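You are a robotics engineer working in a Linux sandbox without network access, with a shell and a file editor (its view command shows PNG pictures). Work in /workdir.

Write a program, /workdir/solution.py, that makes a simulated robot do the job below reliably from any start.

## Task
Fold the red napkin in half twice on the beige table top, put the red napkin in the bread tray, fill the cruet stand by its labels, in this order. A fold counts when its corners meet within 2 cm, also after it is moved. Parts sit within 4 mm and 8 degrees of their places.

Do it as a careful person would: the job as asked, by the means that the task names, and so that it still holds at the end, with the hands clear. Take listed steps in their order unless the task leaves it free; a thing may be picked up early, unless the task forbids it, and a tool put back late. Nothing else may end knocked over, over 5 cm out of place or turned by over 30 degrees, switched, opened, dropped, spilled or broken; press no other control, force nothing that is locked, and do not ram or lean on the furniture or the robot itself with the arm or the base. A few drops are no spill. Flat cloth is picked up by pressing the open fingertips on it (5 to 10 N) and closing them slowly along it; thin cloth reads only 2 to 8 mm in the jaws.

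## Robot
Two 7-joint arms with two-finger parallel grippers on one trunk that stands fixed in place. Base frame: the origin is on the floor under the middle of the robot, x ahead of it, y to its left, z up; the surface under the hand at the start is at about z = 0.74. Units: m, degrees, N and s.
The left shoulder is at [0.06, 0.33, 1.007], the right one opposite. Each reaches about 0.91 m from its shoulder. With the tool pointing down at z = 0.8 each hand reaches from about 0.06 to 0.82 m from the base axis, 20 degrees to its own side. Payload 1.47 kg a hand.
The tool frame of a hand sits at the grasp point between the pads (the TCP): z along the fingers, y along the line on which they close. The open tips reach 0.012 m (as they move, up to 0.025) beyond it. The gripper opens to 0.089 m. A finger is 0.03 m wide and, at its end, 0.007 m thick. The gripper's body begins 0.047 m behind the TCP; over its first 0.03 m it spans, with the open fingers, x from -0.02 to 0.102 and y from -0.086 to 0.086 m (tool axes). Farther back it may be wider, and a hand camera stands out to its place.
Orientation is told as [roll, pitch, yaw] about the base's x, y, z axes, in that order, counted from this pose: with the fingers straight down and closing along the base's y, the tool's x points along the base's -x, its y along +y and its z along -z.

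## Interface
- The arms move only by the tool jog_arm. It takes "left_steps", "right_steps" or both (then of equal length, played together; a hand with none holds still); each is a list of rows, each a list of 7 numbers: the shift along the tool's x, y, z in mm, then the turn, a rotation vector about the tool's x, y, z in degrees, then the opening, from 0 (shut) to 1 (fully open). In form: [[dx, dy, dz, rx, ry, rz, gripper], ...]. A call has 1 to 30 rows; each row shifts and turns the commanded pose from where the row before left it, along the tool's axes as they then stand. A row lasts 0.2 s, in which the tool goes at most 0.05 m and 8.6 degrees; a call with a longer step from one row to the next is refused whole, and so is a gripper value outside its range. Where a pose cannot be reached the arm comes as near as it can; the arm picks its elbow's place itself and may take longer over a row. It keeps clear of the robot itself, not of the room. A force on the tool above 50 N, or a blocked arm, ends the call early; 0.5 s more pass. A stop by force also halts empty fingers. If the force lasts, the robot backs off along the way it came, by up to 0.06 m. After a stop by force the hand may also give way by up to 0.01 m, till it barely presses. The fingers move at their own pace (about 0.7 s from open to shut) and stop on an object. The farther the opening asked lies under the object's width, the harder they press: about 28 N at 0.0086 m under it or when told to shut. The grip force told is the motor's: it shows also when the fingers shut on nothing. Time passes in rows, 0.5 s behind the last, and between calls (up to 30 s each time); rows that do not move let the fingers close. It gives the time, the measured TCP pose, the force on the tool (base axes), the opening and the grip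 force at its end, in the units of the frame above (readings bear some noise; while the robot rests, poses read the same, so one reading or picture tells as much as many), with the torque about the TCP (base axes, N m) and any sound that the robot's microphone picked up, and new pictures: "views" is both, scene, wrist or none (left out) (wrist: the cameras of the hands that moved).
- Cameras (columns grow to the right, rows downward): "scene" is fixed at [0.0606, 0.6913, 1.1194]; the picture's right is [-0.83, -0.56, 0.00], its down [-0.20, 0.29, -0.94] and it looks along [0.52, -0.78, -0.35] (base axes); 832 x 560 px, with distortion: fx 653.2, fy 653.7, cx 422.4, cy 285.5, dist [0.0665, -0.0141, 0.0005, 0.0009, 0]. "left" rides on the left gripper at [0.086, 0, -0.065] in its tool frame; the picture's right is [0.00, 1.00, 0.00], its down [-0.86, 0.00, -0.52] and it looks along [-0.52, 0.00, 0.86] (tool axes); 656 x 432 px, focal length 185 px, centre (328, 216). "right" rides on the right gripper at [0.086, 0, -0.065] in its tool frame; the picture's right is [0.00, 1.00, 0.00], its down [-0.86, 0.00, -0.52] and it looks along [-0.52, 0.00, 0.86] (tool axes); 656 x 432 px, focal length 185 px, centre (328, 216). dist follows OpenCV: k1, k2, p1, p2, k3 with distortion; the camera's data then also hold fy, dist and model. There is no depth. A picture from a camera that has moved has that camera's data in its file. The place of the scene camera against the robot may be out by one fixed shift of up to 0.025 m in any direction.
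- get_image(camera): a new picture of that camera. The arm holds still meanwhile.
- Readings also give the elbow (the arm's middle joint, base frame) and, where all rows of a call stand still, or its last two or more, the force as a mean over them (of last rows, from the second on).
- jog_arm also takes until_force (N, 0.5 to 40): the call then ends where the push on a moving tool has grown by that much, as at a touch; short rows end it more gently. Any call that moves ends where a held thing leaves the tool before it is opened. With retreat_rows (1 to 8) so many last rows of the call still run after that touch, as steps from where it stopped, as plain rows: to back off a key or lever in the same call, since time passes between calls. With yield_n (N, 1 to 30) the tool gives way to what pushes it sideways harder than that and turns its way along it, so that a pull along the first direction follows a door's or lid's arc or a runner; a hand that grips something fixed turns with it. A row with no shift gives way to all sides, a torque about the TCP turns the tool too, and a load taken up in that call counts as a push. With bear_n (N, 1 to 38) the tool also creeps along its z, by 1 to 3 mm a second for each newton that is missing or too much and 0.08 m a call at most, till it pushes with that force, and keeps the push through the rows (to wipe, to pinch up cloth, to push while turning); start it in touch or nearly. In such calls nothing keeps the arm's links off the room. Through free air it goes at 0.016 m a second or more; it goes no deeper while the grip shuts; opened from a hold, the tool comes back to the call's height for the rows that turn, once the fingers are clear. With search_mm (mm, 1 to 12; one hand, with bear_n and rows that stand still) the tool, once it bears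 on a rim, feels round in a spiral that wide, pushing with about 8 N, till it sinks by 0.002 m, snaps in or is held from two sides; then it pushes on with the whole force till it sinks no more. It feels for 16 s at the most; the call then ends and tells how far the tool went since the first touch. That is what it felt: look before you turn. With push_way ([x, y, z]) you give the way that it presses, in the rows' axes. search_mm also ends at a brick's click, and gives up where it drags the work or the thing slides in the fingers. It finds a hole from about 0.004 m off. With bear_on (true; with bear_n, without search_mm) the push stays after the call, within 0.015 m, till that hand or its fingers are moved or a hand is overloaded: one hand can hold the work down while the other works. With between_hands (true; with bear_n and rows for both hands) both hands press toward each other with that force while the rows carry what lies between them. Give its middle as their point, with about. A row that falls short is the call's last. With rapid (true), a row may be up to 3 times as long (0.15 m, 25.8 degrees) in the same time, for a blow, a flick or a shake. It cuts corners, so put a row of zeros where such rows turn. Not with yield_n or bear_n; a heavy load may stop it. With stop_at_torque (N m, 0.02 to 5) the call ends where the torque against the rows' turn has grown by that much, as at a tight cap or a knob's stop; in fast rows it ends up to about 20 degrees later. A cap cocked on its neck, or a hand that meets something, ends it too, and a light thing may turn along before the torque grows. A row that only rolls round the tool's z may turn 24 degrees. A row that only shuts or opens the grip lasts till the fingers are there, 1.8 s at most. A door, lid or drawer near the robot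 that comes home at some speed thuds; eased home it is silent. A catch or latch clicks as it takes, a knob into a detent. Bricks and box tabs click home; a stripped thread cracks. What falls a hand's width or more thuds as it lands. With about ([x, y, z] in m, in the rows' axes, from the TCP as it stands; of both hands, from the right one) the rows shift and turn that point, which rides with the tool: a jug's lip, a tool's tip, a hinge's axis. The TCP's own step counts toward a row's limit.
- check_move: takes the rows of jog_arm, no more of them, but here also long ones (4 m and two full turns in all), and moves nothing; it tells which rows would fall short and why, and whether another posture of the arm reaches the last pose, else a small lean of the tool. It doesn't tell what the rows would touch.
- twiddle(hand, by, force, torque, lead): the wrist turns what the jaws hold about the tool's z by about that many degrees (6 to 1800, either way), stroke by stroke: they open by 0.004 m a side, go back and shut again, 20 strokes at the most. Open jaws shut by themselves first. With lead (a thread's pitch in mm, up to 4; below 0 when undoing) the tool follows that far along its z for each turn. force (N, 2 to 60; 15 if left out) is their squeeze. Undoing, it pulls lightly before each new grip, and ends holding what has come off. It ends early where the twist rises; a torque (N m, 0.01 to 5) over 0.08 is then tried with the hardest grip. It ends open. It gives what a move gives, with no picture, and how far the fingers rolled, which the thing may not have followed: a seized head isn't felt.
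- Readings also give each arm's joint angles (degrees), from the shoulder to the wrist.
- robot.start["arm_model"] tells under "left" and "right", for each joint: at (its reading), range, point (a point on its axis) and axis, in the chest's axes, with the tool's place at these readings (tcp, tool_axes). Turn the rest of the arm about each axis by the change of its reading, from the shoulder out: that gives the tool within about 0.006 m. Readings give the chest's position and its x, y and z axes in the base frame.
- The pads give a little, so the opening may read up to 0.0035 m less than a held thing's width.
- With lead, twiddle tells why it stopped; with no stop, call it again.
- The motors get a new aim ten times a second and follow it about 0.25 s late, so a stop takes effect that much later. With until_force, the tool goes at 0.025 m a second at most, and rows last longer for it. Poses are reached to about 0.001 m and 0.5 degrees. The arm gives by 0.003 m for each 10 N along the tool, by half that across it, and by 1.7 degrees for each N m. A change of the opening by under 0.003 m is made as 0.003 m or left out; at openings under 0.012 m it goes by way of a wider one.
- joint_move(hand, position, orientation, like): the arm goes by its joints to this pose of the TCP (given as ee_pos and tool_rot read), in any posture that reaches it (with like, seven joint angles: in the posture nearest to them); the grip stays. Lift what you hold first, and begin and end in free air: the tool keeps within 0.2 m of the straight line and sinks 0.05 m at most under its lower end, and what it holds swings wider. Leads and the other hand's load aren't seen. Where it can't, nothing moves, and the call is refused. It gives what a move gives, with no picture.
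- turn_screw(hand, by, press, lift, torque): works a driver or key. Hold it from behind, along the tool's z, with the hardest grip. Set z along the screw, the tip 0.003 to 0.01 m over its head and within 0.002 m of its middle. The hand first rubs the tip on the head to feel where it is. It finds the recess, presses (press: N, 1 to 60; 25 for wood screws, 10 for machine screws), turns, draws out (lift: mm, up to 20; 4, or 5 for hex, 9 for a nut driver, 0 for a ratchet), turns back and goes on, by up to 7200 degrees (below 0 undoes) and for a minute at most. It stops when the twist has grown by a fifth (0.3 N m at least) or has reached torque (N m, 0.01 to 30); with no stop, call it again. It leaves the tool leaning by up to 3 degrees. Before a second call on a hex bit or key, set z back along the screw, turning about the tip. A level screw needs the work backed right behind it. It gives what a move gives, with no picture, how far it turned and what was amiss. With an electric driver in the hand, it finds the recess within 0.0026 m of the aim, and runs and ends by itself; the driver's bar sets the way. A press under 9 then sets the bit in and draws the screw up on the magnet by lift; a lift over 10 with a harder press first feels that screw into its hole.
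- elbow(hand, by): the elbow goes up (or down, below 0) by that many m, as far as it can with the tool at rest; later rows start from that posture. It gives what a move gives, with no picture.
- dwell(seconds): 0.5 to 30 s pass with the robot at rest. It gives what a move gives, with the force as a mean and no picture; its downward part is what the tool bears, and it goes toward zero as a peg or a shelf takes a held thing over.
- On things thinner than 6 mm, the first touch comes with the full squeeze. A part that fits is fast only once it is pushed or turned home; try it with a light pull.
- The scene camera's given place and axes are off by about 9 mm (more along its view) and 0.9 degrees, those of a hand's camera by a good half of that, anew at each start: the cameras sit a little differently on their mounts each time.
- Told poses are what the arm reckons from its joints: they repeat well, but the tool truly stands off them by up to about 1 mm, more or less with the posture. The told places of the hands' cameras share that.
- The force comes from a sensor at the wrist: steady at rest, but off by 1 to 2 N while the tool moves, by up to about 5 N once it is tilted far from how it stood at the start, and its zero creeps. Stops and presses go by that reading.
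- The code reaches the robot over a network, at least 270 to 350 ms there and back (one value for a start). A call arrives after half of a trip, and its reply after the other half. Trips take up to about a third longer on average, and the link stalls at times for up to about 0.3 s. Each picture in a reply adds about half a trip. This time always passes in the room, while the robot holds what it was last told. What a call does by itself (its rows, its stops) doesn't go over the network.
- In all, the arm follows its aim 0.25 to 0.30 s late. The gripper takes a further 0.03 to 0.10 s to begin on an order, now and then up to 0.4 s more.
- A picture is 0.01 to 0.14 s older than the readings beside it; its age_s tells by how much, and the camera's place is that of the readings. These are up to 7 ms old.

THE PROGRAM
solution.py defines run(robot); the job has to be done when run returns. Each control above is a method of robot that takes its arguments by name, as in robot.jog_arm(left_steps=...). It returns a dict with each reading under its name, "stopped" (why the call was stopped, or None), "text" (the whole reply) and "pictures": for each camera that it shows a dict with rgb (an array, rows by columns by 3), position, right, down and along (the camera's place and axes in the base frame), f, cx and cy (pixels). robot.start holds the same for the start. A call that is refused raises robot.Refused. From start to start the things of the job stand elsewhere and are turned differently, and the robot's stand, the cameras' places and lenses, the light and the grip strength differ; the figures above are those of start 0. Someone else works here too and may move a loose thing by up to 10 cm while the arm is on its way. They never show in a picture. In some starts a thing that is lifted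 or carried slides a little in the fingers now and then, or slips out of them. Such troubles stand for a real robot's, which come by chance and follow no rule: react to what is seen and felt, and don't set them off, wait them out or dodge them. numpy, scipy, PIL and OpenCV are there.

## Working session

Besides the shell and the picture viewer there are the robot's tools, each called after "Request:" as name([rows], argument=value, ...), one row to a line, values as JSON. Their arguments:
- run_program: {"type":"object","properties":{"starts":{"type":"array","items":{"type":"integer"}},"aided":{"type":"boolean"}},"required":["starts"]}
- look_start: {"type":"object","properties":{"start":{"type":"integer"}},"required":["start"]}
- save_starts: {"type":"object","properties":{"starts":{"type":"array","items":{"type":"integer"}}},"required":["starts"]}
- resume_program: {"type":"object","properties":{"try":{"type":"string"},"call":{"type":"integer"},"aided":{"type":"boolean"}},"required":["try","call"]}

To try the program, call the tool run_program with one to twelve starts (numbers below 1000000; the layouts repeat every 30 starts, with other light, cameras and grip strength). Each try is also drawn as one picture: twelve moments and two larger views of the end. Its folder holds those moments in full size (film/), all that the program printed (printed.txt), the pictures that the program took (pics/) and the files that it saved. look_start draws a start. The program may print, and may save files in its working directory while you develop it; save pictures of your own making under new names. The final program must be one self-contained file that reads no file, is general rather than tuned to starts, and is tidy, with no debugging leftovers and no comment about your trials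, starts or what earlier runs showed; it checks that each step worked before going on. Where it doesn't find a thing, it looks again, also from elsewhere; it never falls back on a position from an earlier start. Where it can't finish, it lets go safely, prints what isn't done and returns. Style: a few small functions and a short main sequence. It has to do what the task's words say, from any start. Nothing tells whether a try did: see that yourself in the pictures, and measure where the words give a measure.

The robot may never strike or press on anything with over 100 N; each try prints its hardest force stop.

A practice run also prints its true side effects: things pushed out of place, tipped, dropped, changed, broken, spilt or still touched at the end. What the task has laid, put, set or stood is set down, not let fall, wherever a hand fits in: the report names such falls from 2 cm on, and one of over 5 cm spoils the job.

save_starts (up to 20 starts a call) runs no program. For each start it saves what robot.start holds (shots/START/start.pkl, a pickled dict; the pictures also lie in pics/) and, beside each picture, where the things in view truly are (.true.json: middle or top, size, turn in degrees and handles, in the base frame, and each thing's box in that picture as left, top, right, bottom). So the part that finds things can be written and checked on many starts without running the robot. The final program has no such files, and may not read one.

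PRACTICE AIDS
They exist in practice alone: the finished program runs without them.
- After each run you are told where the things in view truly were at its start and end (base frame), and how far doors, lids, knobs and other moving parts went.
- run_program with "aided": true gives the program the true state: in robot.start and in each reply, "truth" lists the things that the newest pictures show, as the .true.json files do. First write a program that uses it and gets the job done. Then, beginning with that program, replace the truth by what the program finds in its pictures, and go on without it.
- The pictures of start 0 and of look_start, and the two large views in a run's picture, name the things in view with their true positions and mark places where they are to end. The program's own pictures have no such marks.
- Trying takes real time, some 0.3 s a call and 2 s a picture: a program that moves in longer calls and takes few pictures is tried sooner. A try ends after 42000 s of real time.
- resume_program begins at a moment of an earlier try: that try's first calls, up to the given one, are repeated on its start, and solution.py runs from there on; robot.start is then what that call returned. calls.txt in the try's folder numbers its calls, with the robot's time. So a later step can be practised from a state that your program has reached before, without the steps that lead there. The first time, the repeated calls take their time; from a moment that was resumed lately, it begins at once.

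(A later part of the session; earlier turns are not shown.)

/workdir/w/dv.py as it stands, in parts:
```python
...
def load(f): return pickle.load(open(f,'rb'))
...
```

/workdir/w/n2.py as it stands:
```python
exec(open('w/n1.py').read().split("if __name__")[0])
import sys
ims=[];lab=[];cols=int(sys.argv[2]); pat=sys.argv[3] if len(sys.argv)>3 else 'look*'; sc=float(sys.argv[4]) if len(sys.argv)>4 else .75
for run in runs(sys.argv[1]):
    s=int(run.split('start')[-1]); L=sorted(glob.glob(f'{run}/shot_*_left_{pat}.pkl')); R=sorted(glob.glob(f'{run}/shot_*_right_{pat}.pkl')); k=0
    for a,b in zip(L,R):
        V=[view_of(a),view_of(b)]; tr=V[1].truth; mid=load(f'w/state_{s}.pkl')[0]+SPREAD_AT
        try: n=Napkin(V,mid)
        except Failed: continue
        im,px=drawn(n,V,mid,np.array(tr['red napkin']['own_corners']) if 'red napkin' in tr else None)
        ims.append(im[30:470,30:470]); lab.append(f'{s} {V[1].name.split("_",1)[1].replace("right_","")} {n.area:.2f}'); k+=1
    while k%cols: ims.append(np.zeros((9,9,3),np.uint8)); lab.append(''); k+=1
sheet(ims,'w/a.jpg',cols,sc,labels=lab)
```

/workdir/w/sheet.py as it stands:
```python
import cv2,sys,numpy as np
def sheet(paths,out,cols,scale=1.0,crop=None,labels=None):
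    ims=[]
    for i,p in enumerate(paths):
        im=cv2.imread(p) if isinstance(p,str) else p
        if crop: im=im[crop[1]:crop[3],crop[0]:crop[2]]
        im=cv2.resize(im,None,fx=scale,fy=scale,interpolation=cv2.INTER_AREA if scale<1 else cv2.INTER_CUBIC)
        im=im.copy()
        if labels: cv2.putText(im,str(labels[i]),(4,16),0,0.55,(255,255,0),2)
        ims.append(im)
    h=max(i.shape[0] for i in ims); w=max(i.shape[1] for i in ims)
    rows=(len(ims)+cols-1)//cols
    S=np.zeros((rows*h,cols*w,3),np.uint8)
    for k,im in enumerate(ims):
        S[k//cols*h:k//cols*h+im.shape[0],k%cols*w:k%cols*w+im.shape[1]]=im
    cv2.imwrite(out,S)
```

Request:
run_program(starts=[128,158,165,195,139,169], aided=true)

```text
start 128: the program ran to its end; ended at 240 s after 116 calls; force stops 0; side effects: none; picture: runs/026_start128/film.png
truly, at the start (base frame, m): red napkin middle [0.452, 0.065, 0.76], its own corners [[0.389, 0.176, 0.745], [0.433, 0.081, 0.74], [0.526, 0.013, 0.741], [0.428, 0.127, 0.794]], 22% lying open; beige table top top [0.66, -0.05, 0.74], turned -90.0 degrees; set basket top [0.44, -0.25, 0.744], turned -90.0 degrees; salt cellar middle [0.601, -0.137, 0.771], turned -137.0 degrees; pepper pot middle [0.712, -0.348, 0.771], turned 23.0 degrees; oil cruet middle [0.783, -0.368, 0.787], turned -87.0 degrees; vinegar cruet middle [0.735, -0.198, 0.787], turned 29.0 degrees; herb shaker middle [0.675, 0.195, 0.771], turned 3.0 degrees; drinks fridge door middle [0.43, -0.737, 0.956], turned to 0.0 degrees (shut 0.0, open 112.0); cruet stand middle [0.712, -0.02, 0.752], turned -90.0 degrees; drink can middle [0.62, -0.648, 0.852], turned -92.0 degrees; drink can middle [0.618, -0.56, 0.852], turned -91.0 degrees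; drink can middle [0.619, -0.739, 0.852], turned -90.0 degrees; bread tray middle [0.44, -0.25, 0.757], turned -90.0 degrees
truly, at the end (base frame, m): red napkin middle [0.489, -0.152, 0.761], its own corners [[0.599, -0.109, 0.75], [0.407, -0.177, 0.747], [0.608, -0.099, 0.741], [0.533, -0.075, 0.741]], 25% lying open; beige table top top [0.66, -0.05, 0.74], turned -90.0 degrees; set basket top [0.44, -0.25, 0.744], turned -90.0 degrees; salt cellar middle [0.601, -0.137, 0.771], turned -137.0 degrees; pepper pot middle [0.712, -0.348, 0.771], turned 23.0 degrees; oil cruet middle [0.783, -0.368, 0.787], turned -87.0 degrees; vinegar cruet middle [0.735, -0.198, 0.787], turned 29.0 degrees; herb shaker middle [0.675, 0.195, 0.771], turned 3.0 degrees; bread tray middle [0.44, -0.25, 0.757], turned -90.0 degrees; cruet stand middle [0.715, -0.025, 0.752], turned -91.0 degrees
truly, parts that move: drinks fridge door turns from 0 (shut) to 112 (open) degrees: 0 at the start, 0 to 0 on the way, 0 at the end; dough mixer guard turns from 0 (shut) to 80 (open) degrees: 0 at the start, 0 to 0 on the way, 0 at the end; dough mixer speed dial turns from 0 (shut) to 120 (open) degrees: 0 at the start, 0 to 0 on the way, 0 at the end

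start 158: the program ran to its end; ended at 231 s after 109 calls; force stops 0; side effects: none; picture: runs/026_start158/film.png
truly, at the start (base frame, m): red napkin middle [0.452, 0.065, 0.76], its own corners [[0.389, 0.176, 0.745], [0.433, 0.081, 0.74], [0.526, 0.013, 0.741], [0.428, 0.127, 0.794]], 22% lying open; beige table top top [0.66, -0.05, 0.74], turned -90.0 degrees; set basket top [0.44, -0.25, 0.744], turned -90.0 degrees; salt cellar middle [0.601, -0.137, 0.771], turned -137.0 degrees; pepper pot middle [0.712, -0.348, 0.771], turned 23.0 degrees; oil cruet middle [0.783, -0.368, 0.787], turned -87.0 degrees; vinegar cruet middle [0.735, -0.198, 0.787], turned 29.0 degrees; herb shaker middle [0.675, 0.195, 0.771], turned 3.0 degrees; drinks fridge door middle [0.43, -0.737, 0.956], turned to 0.0 degrees (shut 0.0, open 112.0); drink can middle [0.62, -0.648, 0.852], turned -92.0 degrees; drink can middle [0.618, -0.56, 0.852], turned -91.0 degrees; drink can middle [0.619, -0.739, 0.852], turned -90.0 degrees; drink can middle [0.699, -0.65, 0.852], turned -92.0 degrees; drink can middle [0.698, -0.559, 0.852], turned -90.0 degrees
truly, at the end (base frame, m): red napkin middle [0.403, 0.161, 0.749], its own corners [[0.469, 0.229, 0.741], [0.426, 0.261, 0.741], [0.363, 0.279, 0.741], [0.399, 0.247, 0.741]], 27% lying open; beige table top top [0.66, -0.05, 0.74], turned -90.0 degrees; set basket top [0.44, -0.25, 0.744], turned -90.0 degrees; salt cellar middle [0.601, -0.137, 0.771], turned -137.0 degrees; pepper pot middle [0.712, -0.348, 0.771], turned 23.0 degrees; oil cruet middle [0.783, -0.368, 0.787], turned -87.0 degrees; vinegar cruet middle [0.735, -0.198, 0.787], turned 29.0 degrees; herb shaker middle [0.675,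 0.195, 0.771], turned 3.0 degrees; bread tray middle [0.44, -0.25, 0.757], turned -90.0 degrees; cruet stand middle [0.712, -0.02, 0.752], turned -90.0 degrees
truly, parts that move: drinks fridge door turns from 0 (shut) to 112 (open) degrees: 0 at the start, 0 to 0 on the way, 0 at the end; dough mixer guard turns from 0 (shut) to 80 (open) degrees: 0 at the start, 0 to 0 on the way, 0 at the end; dough mixer speed dial turns from 0 (shut) to 120 (open) degrees: 0 at the start, 0 to 0 on the way, 0 at the end; dough mixer hook turns from 0 (shut) to 180 (open) degrees: 0 at the start, 0 to 0 on the way, 0 at the end

start 165: the program ran to its end; ended at 266 s after 126 calls; force stops 0; side effects: none; picture: runs/026_start165/film.png
truly, at the start (base frame, m): red napkin middle [0.494, 0.176, 0.758], its own corners [[0.4, 0.266, 0.759], [0.472, 0.192, 0.741], [0.584, 0.123, 0.741], [0.462, 0.236, 0.772]], 22% lying open; beige table top top [0.66, 0.05, 0.74], turned -90.0 degrees; set basket top [0.427, -0.15, 0.744], turned -93.0 degrees; salt cellar middle [0.653, -0.237, 0.771], turned -123.0 degrees; pepper pot middle [0.619, -0.002, 0.771], turned 119.0 degrees; oil cruet middle [0.724, -0.211, 0.787], turned -72.0 degrees; vinegar cruet middle [0.668, -0.09, 0.787], turned 39.0 degrees; herb shaker middle [0.733, 0.26, 0.771], turned 95.0 degrees; bread tray middle [0.427, -0.15, 0.757], turned -93.0 degrees; drinks fridge door middle [0.43, -0.637, 0.956], turned to 0.0 degrees (shut 0.0, open 112.0)
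truly, at the end (base frame, m): red napkin middle [0.421, -0.14, 0.756], its own corners [[0.343, -0.11, 0.745], [0.341, -0.055, 0.745], [0.357, -0.06, 0.747], [0.357, -0.116, 0.749]], 23% lying open; beige table top top [0.66, 0.05, 0.74], turned -90.0 degrees; set basket top [0.427, -0.15, 0.744], turned -93.0 degrees; salt cellar middle [0.653, -0.237, 0.771], turned -123.0 degrees; pepper pot middle [0.619, -0.002, 0.771], turned 119.0 degrees; oil cruet middle [0.724, -0.211, 0.787], turned -72.0 degrees; vinegar cruet middle [0.668, -0.09, 0.787], turned 39.0 degrees; herb shaker middle [0.733, 0.26, 0.771], turned 95.0 degrees; bread tray middle [0.427, -0.15, 0.757], turned -93.0 degrees; cruet stand middle [0.712, 0.08, 0.752], turned -90.0 degrees
truly, parts that move: drinks fridge door turns from 0 (shut) to 112 (open) degrees: 0 at the start, 0 to 0 on the way, 0 at the end; dough mixer guard turns from 0 (shut) to 80 (open) degrees: 0 at the start, 0 to 0 on the way, 0 at the end; dough mixer speed dial turns from 0 (shut) to 120 (open) degrees: 0 at the start, 0 to 0 on the way, 0 at the end

start 195: the program ran to its end; ended at 256 s after 114 calls; force stops 0; side effects: none; picture: runs/026_start195/film.png
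truly, at the start (base frame, m): red napkin middle [0.494, 0.176, 0.758], its own corners [[0.4, 0.266, 0.759], [0.472, 0.192, 0.741], [0.584, 0.123, 0.741], [0.462, 0.236, 0.772]], 22% lying open; beige table top top [0.66, 0.05, 0.74], turned -90.0 degrees; set basket top [0.427, -0.15, 0.744], turned -93.0 degrees; salt cellar middle [0.653, -0.237, 0.771], turned -123.0 degrees; pepper pot middle [0.619, -0.002, 0.771], turned 119.0 degrees; oil cruet middle [0.724, -0.211, 0.787], turned -72.0 degrees; vinegar cruet middle [0.668, -0.09, 0.787], turned 39.0 degrees; herb shaker middle [0.733, 0.26, 0.771], turned 95.0 degrees; drinks fridge door middle [0.43, -0.637, 0.956], turned to 0.0 degrees (shut 0.0, open 112.0); drink can middle [0.619, -0.639, 0.852], turned -90.0 degrees; drink can middle [0.62, -0.548, 0.852], turned -92.0 degrees; drink can middle [0.618, -0.46, 0.852], turned -91.0 degrees; drink can middle [0.699, -0.55, 0.852], turned -92.0 degrees; drink can middle [0.7, -0.641, 0.852], turned -92.0 degrees; drink can middle [0.698, -0.459, 0.852], turned -90.0 degrees
truly, at the end (base frame, m): red napkin middle [0.432, -0.146, 0.756], its own corners [[0.495, -0.05, 0.745], [0.528, -0.106, 0.745], [0.476, -0.105, 0.745], [0.476, -0.094, 0.745]], 22% lying open; beige table top top [0.66, 0.05, 0.74], turned -90.0 degrees; set basket top [0.427, -0.15, 0.744], turned -93.0 degrees; salt cellar middle [0.653, -0.237, 0.771], turned -123.0 degrees; pepper pot middle [0.619, -0.002, 0.771], turned 119.0 degrees; oil cruet middle [0.724, -0.211, 0.787], turned -72.0 degrees; vinegar cruet middle [0.668, -0.09, 0.787], turned 39.0 degrees; herb shaker middle [0.733, 0.26, 0.771], turned 95.0 degrees; bread tray middle [0.427, -0.15, 0.757], turned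 -93.0 degrees; cruet stand middle [0.712, 0.08, 0.752], turned -90.0 degrees
truly, parts that move: drinks fridge door turns from 0 (shut) to 112 (open) degrees: 0 at the start, 0 to 0 on the way, 0 at the end; dough mixer guard turns from 0 (shut) to 80 (open) degrees: 0 at the start, 0 to 0 on the way, 0 at the end; dough mixer speed dial turns from 0 (shut) to 120 (open) degrees: 0 at the start, 0 to 0 on the way, 0 at the end

start 139: the program ran to its end; ended at 318 s after 156 calls; force stops 0; side effects: none; picture: runs/026_start139/film.png
truly, at the start (base frame, m): red napkin middle [0.511, 0.116, 0.758], its own corners [[0.42, 0.214, 0.748], [0.493, 0.136, 0.741], [0.626, 0.076, 0.741], [0.464, 0.164, 0.783]], 23% lying open; beige table top top [0.61, -0.05, 0.74], turned -90.0 degrees; set basket top [0.39, -0.221, 0.744], turned -79.0 degrees; salt cellar middle [0.583, -0.351, 0.771], turned 50.0 degrees; pepper pot middle [0.57, -0.226, 0.771], turned 49.0 degrees; oil cruet middle [0.64, -0.311, 0.787], turned 97.0 degrees; vinegar cruet middle [0.652, -0.246, 0.787], turned 121.0 degrees; herb shaker middle [0.739, 0.066, 0.771], turned 113.0 degrees; bread tray middle [0.39, -0.221, 0.757], turned -79.0 degrees; cruet stand middle [0.662, -0.02, 0.752], turned -90.0 degrees
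truly, at the end (base frame, m): red napkin middle [0.409, -0.181, 0.759], its own corners [[0.319, -0.14, 0.745], [0.396, -0.105, 0.745], [0.535, -0.107, 0.783], [0.307, -0.172, 0.745]], 22% lying open; beige table top top [0.61, -0.05, 0.74], turned -90.0 degrees; set basket top [0.39, -0.221, 0.744], turned -79.0 degrees; salt cellar middle [0.583, -0.351, 0.771], turned 50.0 degrees; pepper pot middle [0.57, -0.226, 0.771], turned 49.0 degrees; oil cruet middle [0.64, -0.311, 0.787], turned 97.0 degrees; vinegar cruet middle [0.652, -0.246, 0.787], turned 121.0 degrees; herb shaker middle [0.739, 0.066, 0.771], turned 113.0 degrees; bread tray middle [0.39, -0.221, 0.757], turned -79.0 degrees; cruet stand middle [0.662, -0.02, 0.752], turned -90.0 degrees
truly, parts that move: dough mixer guard turns from 0 (shut) to 80 (open) degrees: 0 at the start, 0 to 0 on the way, 0 at the end; dough mixer speed dial turns from 0 (shut) to 120 (open) degrees: 0 at the start, 0 to 0 on the way, 0 at the end

start 169: the program ran to its end; ended at 294 s after 133 calls; force stops 0; side effects: none; picture: runs/026_start169/film.png
truly, at the start (base frame, m): red napkin middle [0.511, 0.116, 0.758], its own corners [[0.42, 0.214, 0.748], [0.493, 0.136, 0.741], [0.626, 0.076, 0.741], [0.464, 0.164, 0.783]], 23% lying open; beige table top top [0.61, -0.05, 0.74], turned -90.0 degrees; set basket top [0.39, -0.221, 0.744], turned -79.0 degrees; salt cellar middle [0.583, -0.351, 0.771], turned 50.0 degrees; pepper pot middle [0.57, -0.226, 0.771], turned 49.0 degrees; oil cruet middle [0.64, -0.311, 0.787], turned 97.0 degrees; vinegar cruet middle [0.652, -0.246, 0.787], turned 121.0 degrees; herb shaker middle [0.739, 0.066, 0.771], turned 113.0 degrees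; cruet stand middle [0.662, -0.02, 0.752], turned -90.0 degrees; bread tray middle [0.39, -0.221, 0.757], turned -79.0 degrees; cruet set leaflet middle [0.871, -0.057, 0.873], turned -90.0 degrees
truly, at the end (base frame, m): red napkin middle [0.442, -0.108, 0.761], its own corners [[0.53, -0.123, 0.742], [0.358, -0.143, 0.75], [0.593, -0.114, 0.743], [0.399, -0.038, 0.741]], 28% lying open; beige table top top [0.61, -0.05, 0.74], turned -90.0 degrees; set basket top [0.39, -0.221, 0.744], turned -79.0 degrees; salt cellar middle [0.583, -0.351, 0.771], turned 50.0 degrees; pepper pot middle [0.57, -0.226, 0.771], turned 49.0 degrees; oil cruet middle [0.64, -0.311, 0.787], turned 97.0 degrees; vinegar cruet middle [0.652, -0.246, 0.787], turned 121.0 degrees; herb shaker middle [0.739, 0.066, 0.771], turned 113.0 degrees; bread tray middle [0.39, -0.221, 0.757], turned -79.0 degrees; cruet stand middle [0.664, -0.02, 0.752], turned -91.0 degrees
truly, parts that move: dough mixer guard turns from 0 (shut) to 80 (open) degrees: 0 at the start, 0 to 0 on the way, 0 at the end; dough mixer speed dial turns from 0 (shut) to 120 (open) degrees: 0 at the start, 0 to 0 on the way, 0 at the end
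```

```bash
cd /workdir; python3 w/sum.py '026*' 1; python3 w/r2.py '026*'
```

```text
026_start128  |R0 #11 a0.206 T w30 w96  |R1 #26 a0.401 H w22 w30  |R2 #39 a0.95 H w22 w19  |R3 #52 a1.039 [320 331 d449/473] S  |R4 #58 a1.04 [318 333 d450/473] w22 w19 laid[19 20] stroked[11 20]  |RF1 #80 a0.493 [11 13] w33 w104 hang<14 31 64> laid<20 35 77>  |RF2 #96 a0.273 <19 39 79> stack0<19 39 79> stack1<19 39 79> w89 w888
026_start139  |R0 #10 a0.227 T w23 w21  |R1 #25 a0.362 T w16 w23  |R2 #40 a0.608 H w29 w39  |R3 #53 a0.728 H w23 w29  |R4 #66 a0.992 [275 330 d433/457] H w21 w75  |R5 #79 a0.982 [289 332 d431/464] H w21 w21  |R6 #92 a1.031 [324 331 d456/472] S  |R7 #98 a1.035 [329 334 d459/477] w21 w21 laid[22 22] stroked[7 15]  |RF1 #120 a0.525 [8 16] w96 w96  |RF2 #136 a0.331 w36 w884
026_start158  |R0 #11 a0.21 T w26 w83  |R1 #26 a0.505 H w20 w20  |R2 #39 a0.969 [324 327 d449/472] S  |R3 #45 a1.012 [321 333 d456/475] w17 w99 laid[62 67] stroked[31 58]  |RF1 #67 a0.534 [30 56] w26 w33 hang<20 47 102> laid<25 49 102>  |RF2 #83 a0.292 <27 48 103> stack0<27 48 103> stack1<27 48 103> w23 w888 again<22 51 111> w23 w888 again<30 48 117> tray<30 48 117>
026_start165  |R0 #10 a0.201 T w32 w25  |R1 #25 a0.438 H w21 w25  |R2 #38 a0.964 [289 328 d445/450] H w25 w21  |R3 #51 a1.011 [306 334 d458/459] S  |R4 #57 a1.024 [325 332 d461/469] w25 w21 laid[22 29] stroked[4 23]  |RF1 #79 a0.491 [11 19] w25 w101  |RF2 #91 a0.451 [18 18] w29 w104 hang<27 33 81> laid<11 13 90>  |RF2 #107 a0.296 <11 13 89> stack0<11 13 89> stack1<11 13 89> w36 w887 hang<15 25 66> laid<16 17 70> tray<16 17 63>
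026_start169  |R0 #10 a0.222 T w17 w19  |R1 #25 a0.344 H w31 w19  |R2 #38 a0.695 H w19 w19  |R3 #51 a0.943 [282 334 d440/455] S  |R4 #57 a0.969 [288 331 d444/453] H w96 w19  |R5 #70 a0.993 [297 336 d451/463] S  |R6 #76 a0.999 [304 336 d451/465] w19 w19 laid[20 22] stroked[6 9]  |RF1 #98 a0.499 [6 14] w101 w108  |RF2 #114 a0.304 w91 w883
026_start195  |R0 #11 a0.207 T w39 w24  |R1 #26 a0.431 H w24 w21  |R2 #39 a1.003 [323 328 d449/472] S  |R3 #45 a1.017 [322 331 d452/474] w24 w24 laid[29 35] stroked[7 21]  |RF1 #67 a0.477 [9 16] w27 w24  |RF2 #79 a0.424 [7 11] w93 w33 hang<27 38 61> laid<17 28 76>  |RF2 #95 a0.276 <18 28 74> stack0<18 28 74> stack1<18 28 74> w57 w885 hang<14 40 57> laid<16 39 64> tray<11 48 65>
026_start128
  span 0.326 0.327
   half  fL(  -4    4 z 6)  HL(-124   -7 z77)  fR(  -4   -9 z 1)  HR(-124   16 z75)
   laid  fL(  -1    4 z 6)  HL( -19    3 z 4)  fR(  -2   -5 z 5)  HR( -21    2 z 1)
   stroked fL(  31   -3 z 7)  HL(  12    1 z 9)  fR(   5   -7 z 1)  HR(  -4   -2 z 4)
   end   fL(  59   -3 z 7)  HL(  47   -2 z12)  fR(  31   -5 z 1)  HR(  21   -1 z 3)
026_start139
  span 0.326 0.319
   half  fL(   1   -0 z 1)  HL(-130   12 z75)  fR(  -0    1 z 3)  HR(-116   -5 z83)
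   laid  fL(   2    0 z 1)  HL( -20    5 z 3)  fR(   3    1 z 3)  HR( -19    1 z 4)
   stroked fL(  34   -2 z 1)  HL(  21    4 z 5)  fR(  10    3 z 2)  HR(   4   -0 z 6)
   end   fL(  35   -2 z 0)  HL(  25    5 z10)  fR(  22    4 z 2)  HR(  16    0 z 6)
026_start158
  span 0.31 0.323
   half  fL( -18    5 z 1)  HL(-108   36 z112)  fR(   5    3 z-1)  HR(-117  -27 z87)
   laid  fL(  19    8 z 1)  HL( -34  -10 z30)  fR(  30    3 z-28)  HR( -28    2 z 5)
   stroked fL(  22    8 z 1)  HL(  -7   -3 z 2)  fR(  35   -0 z-30)  HR( -12    3 z 3)
   end   fL(  47    9 z 1)  HL(  18   -0 z 2)  fR(  55  -15 z-46)  HR(  22    1 z-4)
026_start165
  span 0.327 0.322
   half  fL(   1    6 z11)  HL(-106   11 z75)  fR(   0   -3 z 2)  HR( -97   -2 z79)
   laid  fL(  -1    5 z12)  HL( -20    1 z 2)  fR(   4   -6 z11)  HR( -21    6 z 1)
   stroked fL(  11    1 z 4)  HL(  12   -3 z 5)  fR(   4   -5 z 1)  HR( -16    5 z 1)
   end   fL(  26    3 z 5)  HL(  36   -2 z 5)  fR(  21   -2 z 1)  HR(   3    2 z 1)
026_start169
  span 0.333 0.313
   half  fL(  -8   -3 z11)  HL(-133  -10 z75)  fR(   1   -3 z 3)  HR(-126   12 z76)
   laid  fL(  -1   -3 z 9)  HL( -20   -2 z 2)  fR(   1   -3 z 1)  HR( -19    5 z 3)
   stroked fL(  18   -9 z 2)  HL(  21   -5 z 9)  fR(   6   -2 z 1)  HR(   7    3 z 4)
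   end   fL(  24  -12 z 1)  HL(  26   -4 z12)  fR(  14    1 z 1)  HR(  16    6 z 3)
026_start195
  span 0.324 0.32
   half  fL(   1    2 z 1)  HL(-130   11 z91)  fR(   4    1 z 1)  HR(-118  -13 z78)
   laid  fL(   1    0 z 2)  HL( -34    3 z 9)  fR(   7    1 z 1)  HR( -21   -5 z 2)
   stroked fL(   1    0 z 1)  HL( -18    5 z10)  fR(  15   -1 z 1)  HR(  10   -6 z 2)
   end   fL(  31    6 z 0)  HL(  17    6 z 8)  fR(  61   -1 z-4)  HR(  56   -6 z 1)
```

```bash
cd /workdir; python3 w/n2.py '026*' 6 'look[2-9F]*' .62
```

```text
(no output)
```

View /workdir/w/a.jpg

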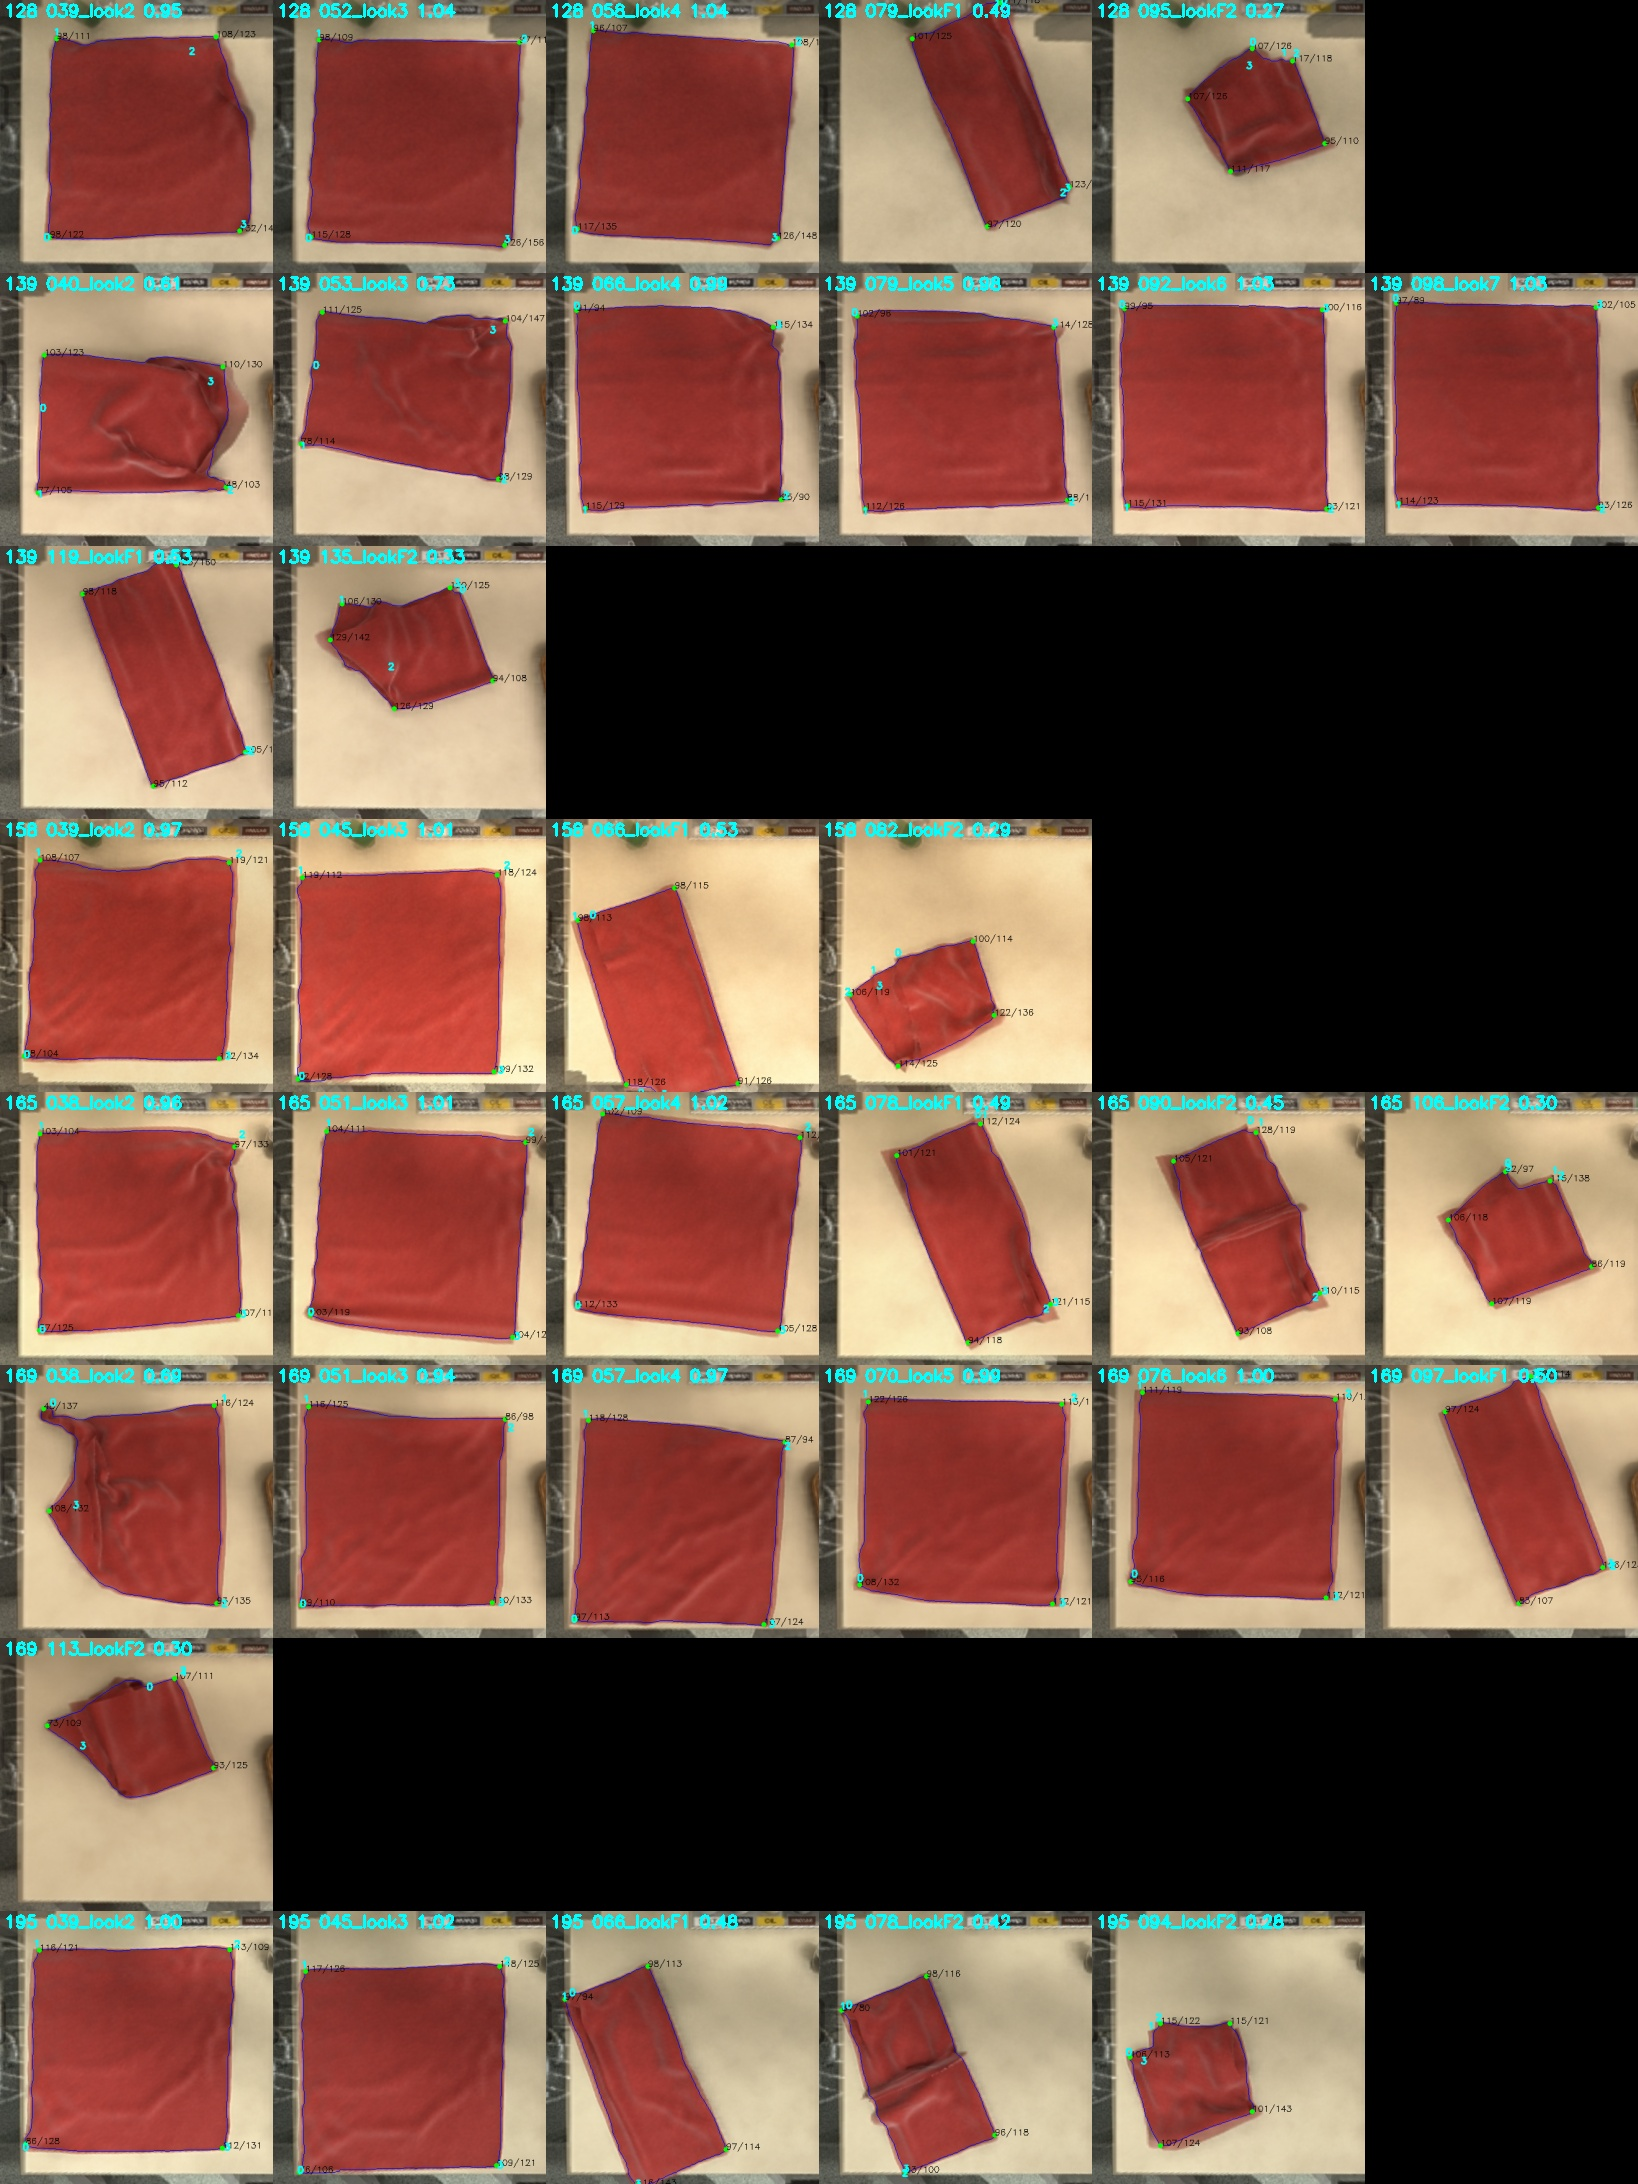

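```bash
cd /workdir; python3 - <<'E'
exec(open('w/dv.py').read())
ims=[];lab=[]
for s in (128,139,169,195,165):
    run=f'runs/026_start{s}'; f1=int(glob.glob(run+'/shot_*_left_lookF1.pkl')[0].split('shot_')[1][:3]); f2=max(int(f.split('shot_')[1][:3]) for f in glob.glob(run+'/shot_*_left_lookF2.pkl'))
    F=[f for f in sorted(glob.glob(run+'/shot_*')) if f1+2<int(f.split('shot_')[1][:3])<f2 and 'look' not in f][-5:]
    for f in F:
        d=load(f); im=d['pic']['rgb'][...,::-1]
        im=im[60:360,150:510] if 'scene' not in f else cv2.resize(im[100:500,120:600],(360,300))
        h=f.split('_')[-2]; ims.append(im); lab.append(f"{s} {f.split('shot_')[1][4:-4]} {d['last'].get(h+'_grip_width','')}")
sheet(ims,'w/a.jpg',5,1,labels=lab)
E
grep -h -B1 -A14 "ROUND F1" runs/026_start169/log.txt runs/026_start128/log.txt | cut -c1-175
```

```text
  NAP stroked [[0.63, 0.076, 0.742], [0.635, 0.075, 0.749], [0.326, -0.045, 0.744], [0.33, -0.042, 0.741]] top 0.755 mm [  6   9 322 327 327 332]
ROUND F1 call 98 area 0.499 [0.334 0.155 0.338 0.153] [[0.327, -0.048], [0.639, 0.071], [0.582, 0.214], [0.266, 0.093]]
  NAP  [[0.63, 0.069, 0.741], [0.638, 0.071, 0.752], [0.327, -0.054, 0.743], [0.331, -0.05, 0.741]] top 0.755 mm [  6  14 322 327 330 335]
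#103 t239.6 wall2061 pinched left [  0.437   0.145   0.783 110.414   2.977  -7.428] q [ -1.   9.  25. 145.   5.  22. 130.] F [0.3, -0.8, 0.3] w 0.0101
#103 t239.6 wall2061 pinched right [  0.481   0.029   0.779 -69.4     0.281   0.106] q [ 40.  30.   0. 109.  -0.  41. 110.] F [-0.4, 1.0, 0.0] w 0.0108
  NAP pinched [[0.622, 0.068, 0.742], [0.621, 0.066, 0.744], [0.348, -0.05, 0.743], [0.351, -0.045, 0.741]] top 0.773 mm [  3   6 292 294 297 298]
#105 t244.1 wall2103 hang left [  0.576   0.2     0.935 110.793   2.747  -7.514] q [ -7.  11.  20. 111.   4.  55. 121.] F [1.2, -4.0, 0.1] w 0.0101
#105 t244.1 wall2103 hang right [  0.62    0.083   0.936 -69.1    -0.143   0.374] q [ 36.  57.  -1.  37.   1.  87. 105.] F [-1.9, 4.5, 0.2] w 0.0108
  NAP hang [[0.581, 0.118, 0.761], [0.632, 0.066, 0.771], [0.625, 0.061, 0.755], [0.48, 0.208, 0.741]] top 0.925 mm [ 18  72  74 137 207 210]
#108 t248.0 wall2149 laid left [  0.411   0.136   0.773 110.921   3.171  -7.46 ] q [  2.   8.  25. 149.   6.  18. 132.] F [2.4, -5.1, 2.8] w 0.0103
#108 t248.0 wall2149 laid right [  0.454   0.018   0.772 -69.1    -0.049   0.409] q [ 41.  27.  -0. 116.   1.  37. 110.] F [-1.6, 5.6, 0.4] w 0.0108
  NAP laid [[0.57, 0.103, 0.746], [0.595, 0.053, 0.742], [0.598, 0.053, 0.741], [0.476, 0.211, 0.741]] top 0.788 mm [  3  56  58 143 198 200]
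ROUND F2 call 114 area 0.304 [0.162 0.218 0.174 0.153] [[0.443, -0.009], [0.591, 0.058], [0.516, 0.263], [0.396, 0.137]]
  NAP  [[0.572, 0.104, 0.745], [0.595, 0.049, 0.742], [0.598, 0.05, 0.741], [0.477, 0.212, 0.741]] top 0.782 mm [  3  60  60 144 201 202]
#117 t263.4 wall2252 stack0 left [  0.59    0.057   0.839 -23.2    -0.131  -0.053] q [  8.  34.  23.  94. -15.  55.  14.] F [0.1, 0.2, 0.3] w 0.0888
#117 t263.4 wall2252 stack0 right [  0.141  -0.283   1.302 -59.9     0.073   0.273] q [ 31. -45.  -0.  90.  -0. 135.  91.] F [0.1, 0.2, -0.2] w 0.0883
--
  NAP stroked [[0.689, 0.073, 0.747], [0.685, 0.092, 0.749], [0.381, -0.025, 0.744], [0.39, -0.031, 0.741]] top 0.768 mm [ 11  20 317 320 323 326]
ROUND F1 call 80 area 0.493 [0.333 0.16  0.333 0.145] [[0.391, -0.066], [0.705, 0.046], [0.645, 0.193], [0.336, 0.068]]
  NAP  [[0.7, 0.047, 0.747], [0.696, 0.058, 0.752], [0.39, -0.048, 0.743], [0.398, -0.055, 0.741]] top 0.768 mm [ 11  13 319 319 324 324]
#85 t180.7 wall1697 pinched left [  0.507   0.118   0.781 110.293   2.612  -7.35 ] q [ 12.  20.  12. 128.   4.  27. 130.] F [-0.1, 0.2, -0.2] w 0.0033
#85 t180.7 wall1697 pinched right [  0.549   0.01    0.78  -69.4     0.117   0.258] q [ 14.  40.  25.  96. -22.  48. 118.] F [0.4, 0.3, 0.6] w 0.0104
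  NAP pinched [[0.68, 0.053, 0.741], [0.674, 0.057, 0.743], [0.409, -0.039, 0.745], [0.413, -0.043, 0.741]] top 0.775 mm [  7   7 280 282 284 286]
#87 t185.6 wall1751 hang left [  0.612   0.158   0.935 110.679   2.582  -7.683] q [  7.  19.   9.  99.   5.  57. 124.] F [0.6, -2.4, -0.5] w 0.0033
#87 t185.6 wall1751 hang right [  0.649   0.044   0.934 -69.509   6.743   4.233] q [ 17.  46.  26.  62. -20.  68. 111.] F [-0.5, 2.4, 0.2] w 0.0104
  NAP hang [[0.633, 0.077, 0.741], [0.667, 0.049, 0.773], [0.646, 0.034, 0.756], [0.62, 0.082, 0.744]] top 0.929 mm [14 31 47 54 56 64]
#90 t189.5 wall1818 laid left [  0.444   0.097   0.771 110.229   3.208  -7.557] q [ 17.  14.  13. 139.   6.  20. 134.] F [1.0, -1.4, 3.0] w 0.0033
#90 t189.5 wall1818 laid right [  0.484  -0.017   0.771 -69.6     0.316   0.011] q [ 11.  30.  27. 115. -21.  39. 121.] F [-0.6, 2.3, 1.2] w 0.0104
  NAP laid [[0.626, 0.089, 0.741], [0.614, 0.039, 0.741], [0.614, 0.019, 0.741], [0.591, 0.092, 0.741]] top 0.775 mm [20 35 51 58 71 77]
ROUND F2 call 96 area 0.273 [0.146 0.184 0.138 0.159] [[0.472, -0.037], [0.608, 0.015], [0.546, 0.188], [0.428, 0.116]]
  NAP  [[0.633, 0.085, 0.741], [0.616, 0.035, 0.741], [0.615, 0.016, 0.741], [0.595, 0.092, 0.741]] top 0.775 mm [19 39 53 61 71 79]
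#100 t206.5 wall1897 stack0 left [  0.608   0.014   0.84  -23.2    -0.407   0.066] q [ 16.  41.  19.  82. -14.  60.  15.] F [0.1, 0.3, 0.1] w 0.0888
#100 t206.5 wall1897 stack0 right [  0.141  -0.283   1.302 -60.1     0.      0.   ] q [ 31. -45.  -0.  90.  -0. 135.  91.] F [0.4, -0.5, 0.8] w 0.0888
```

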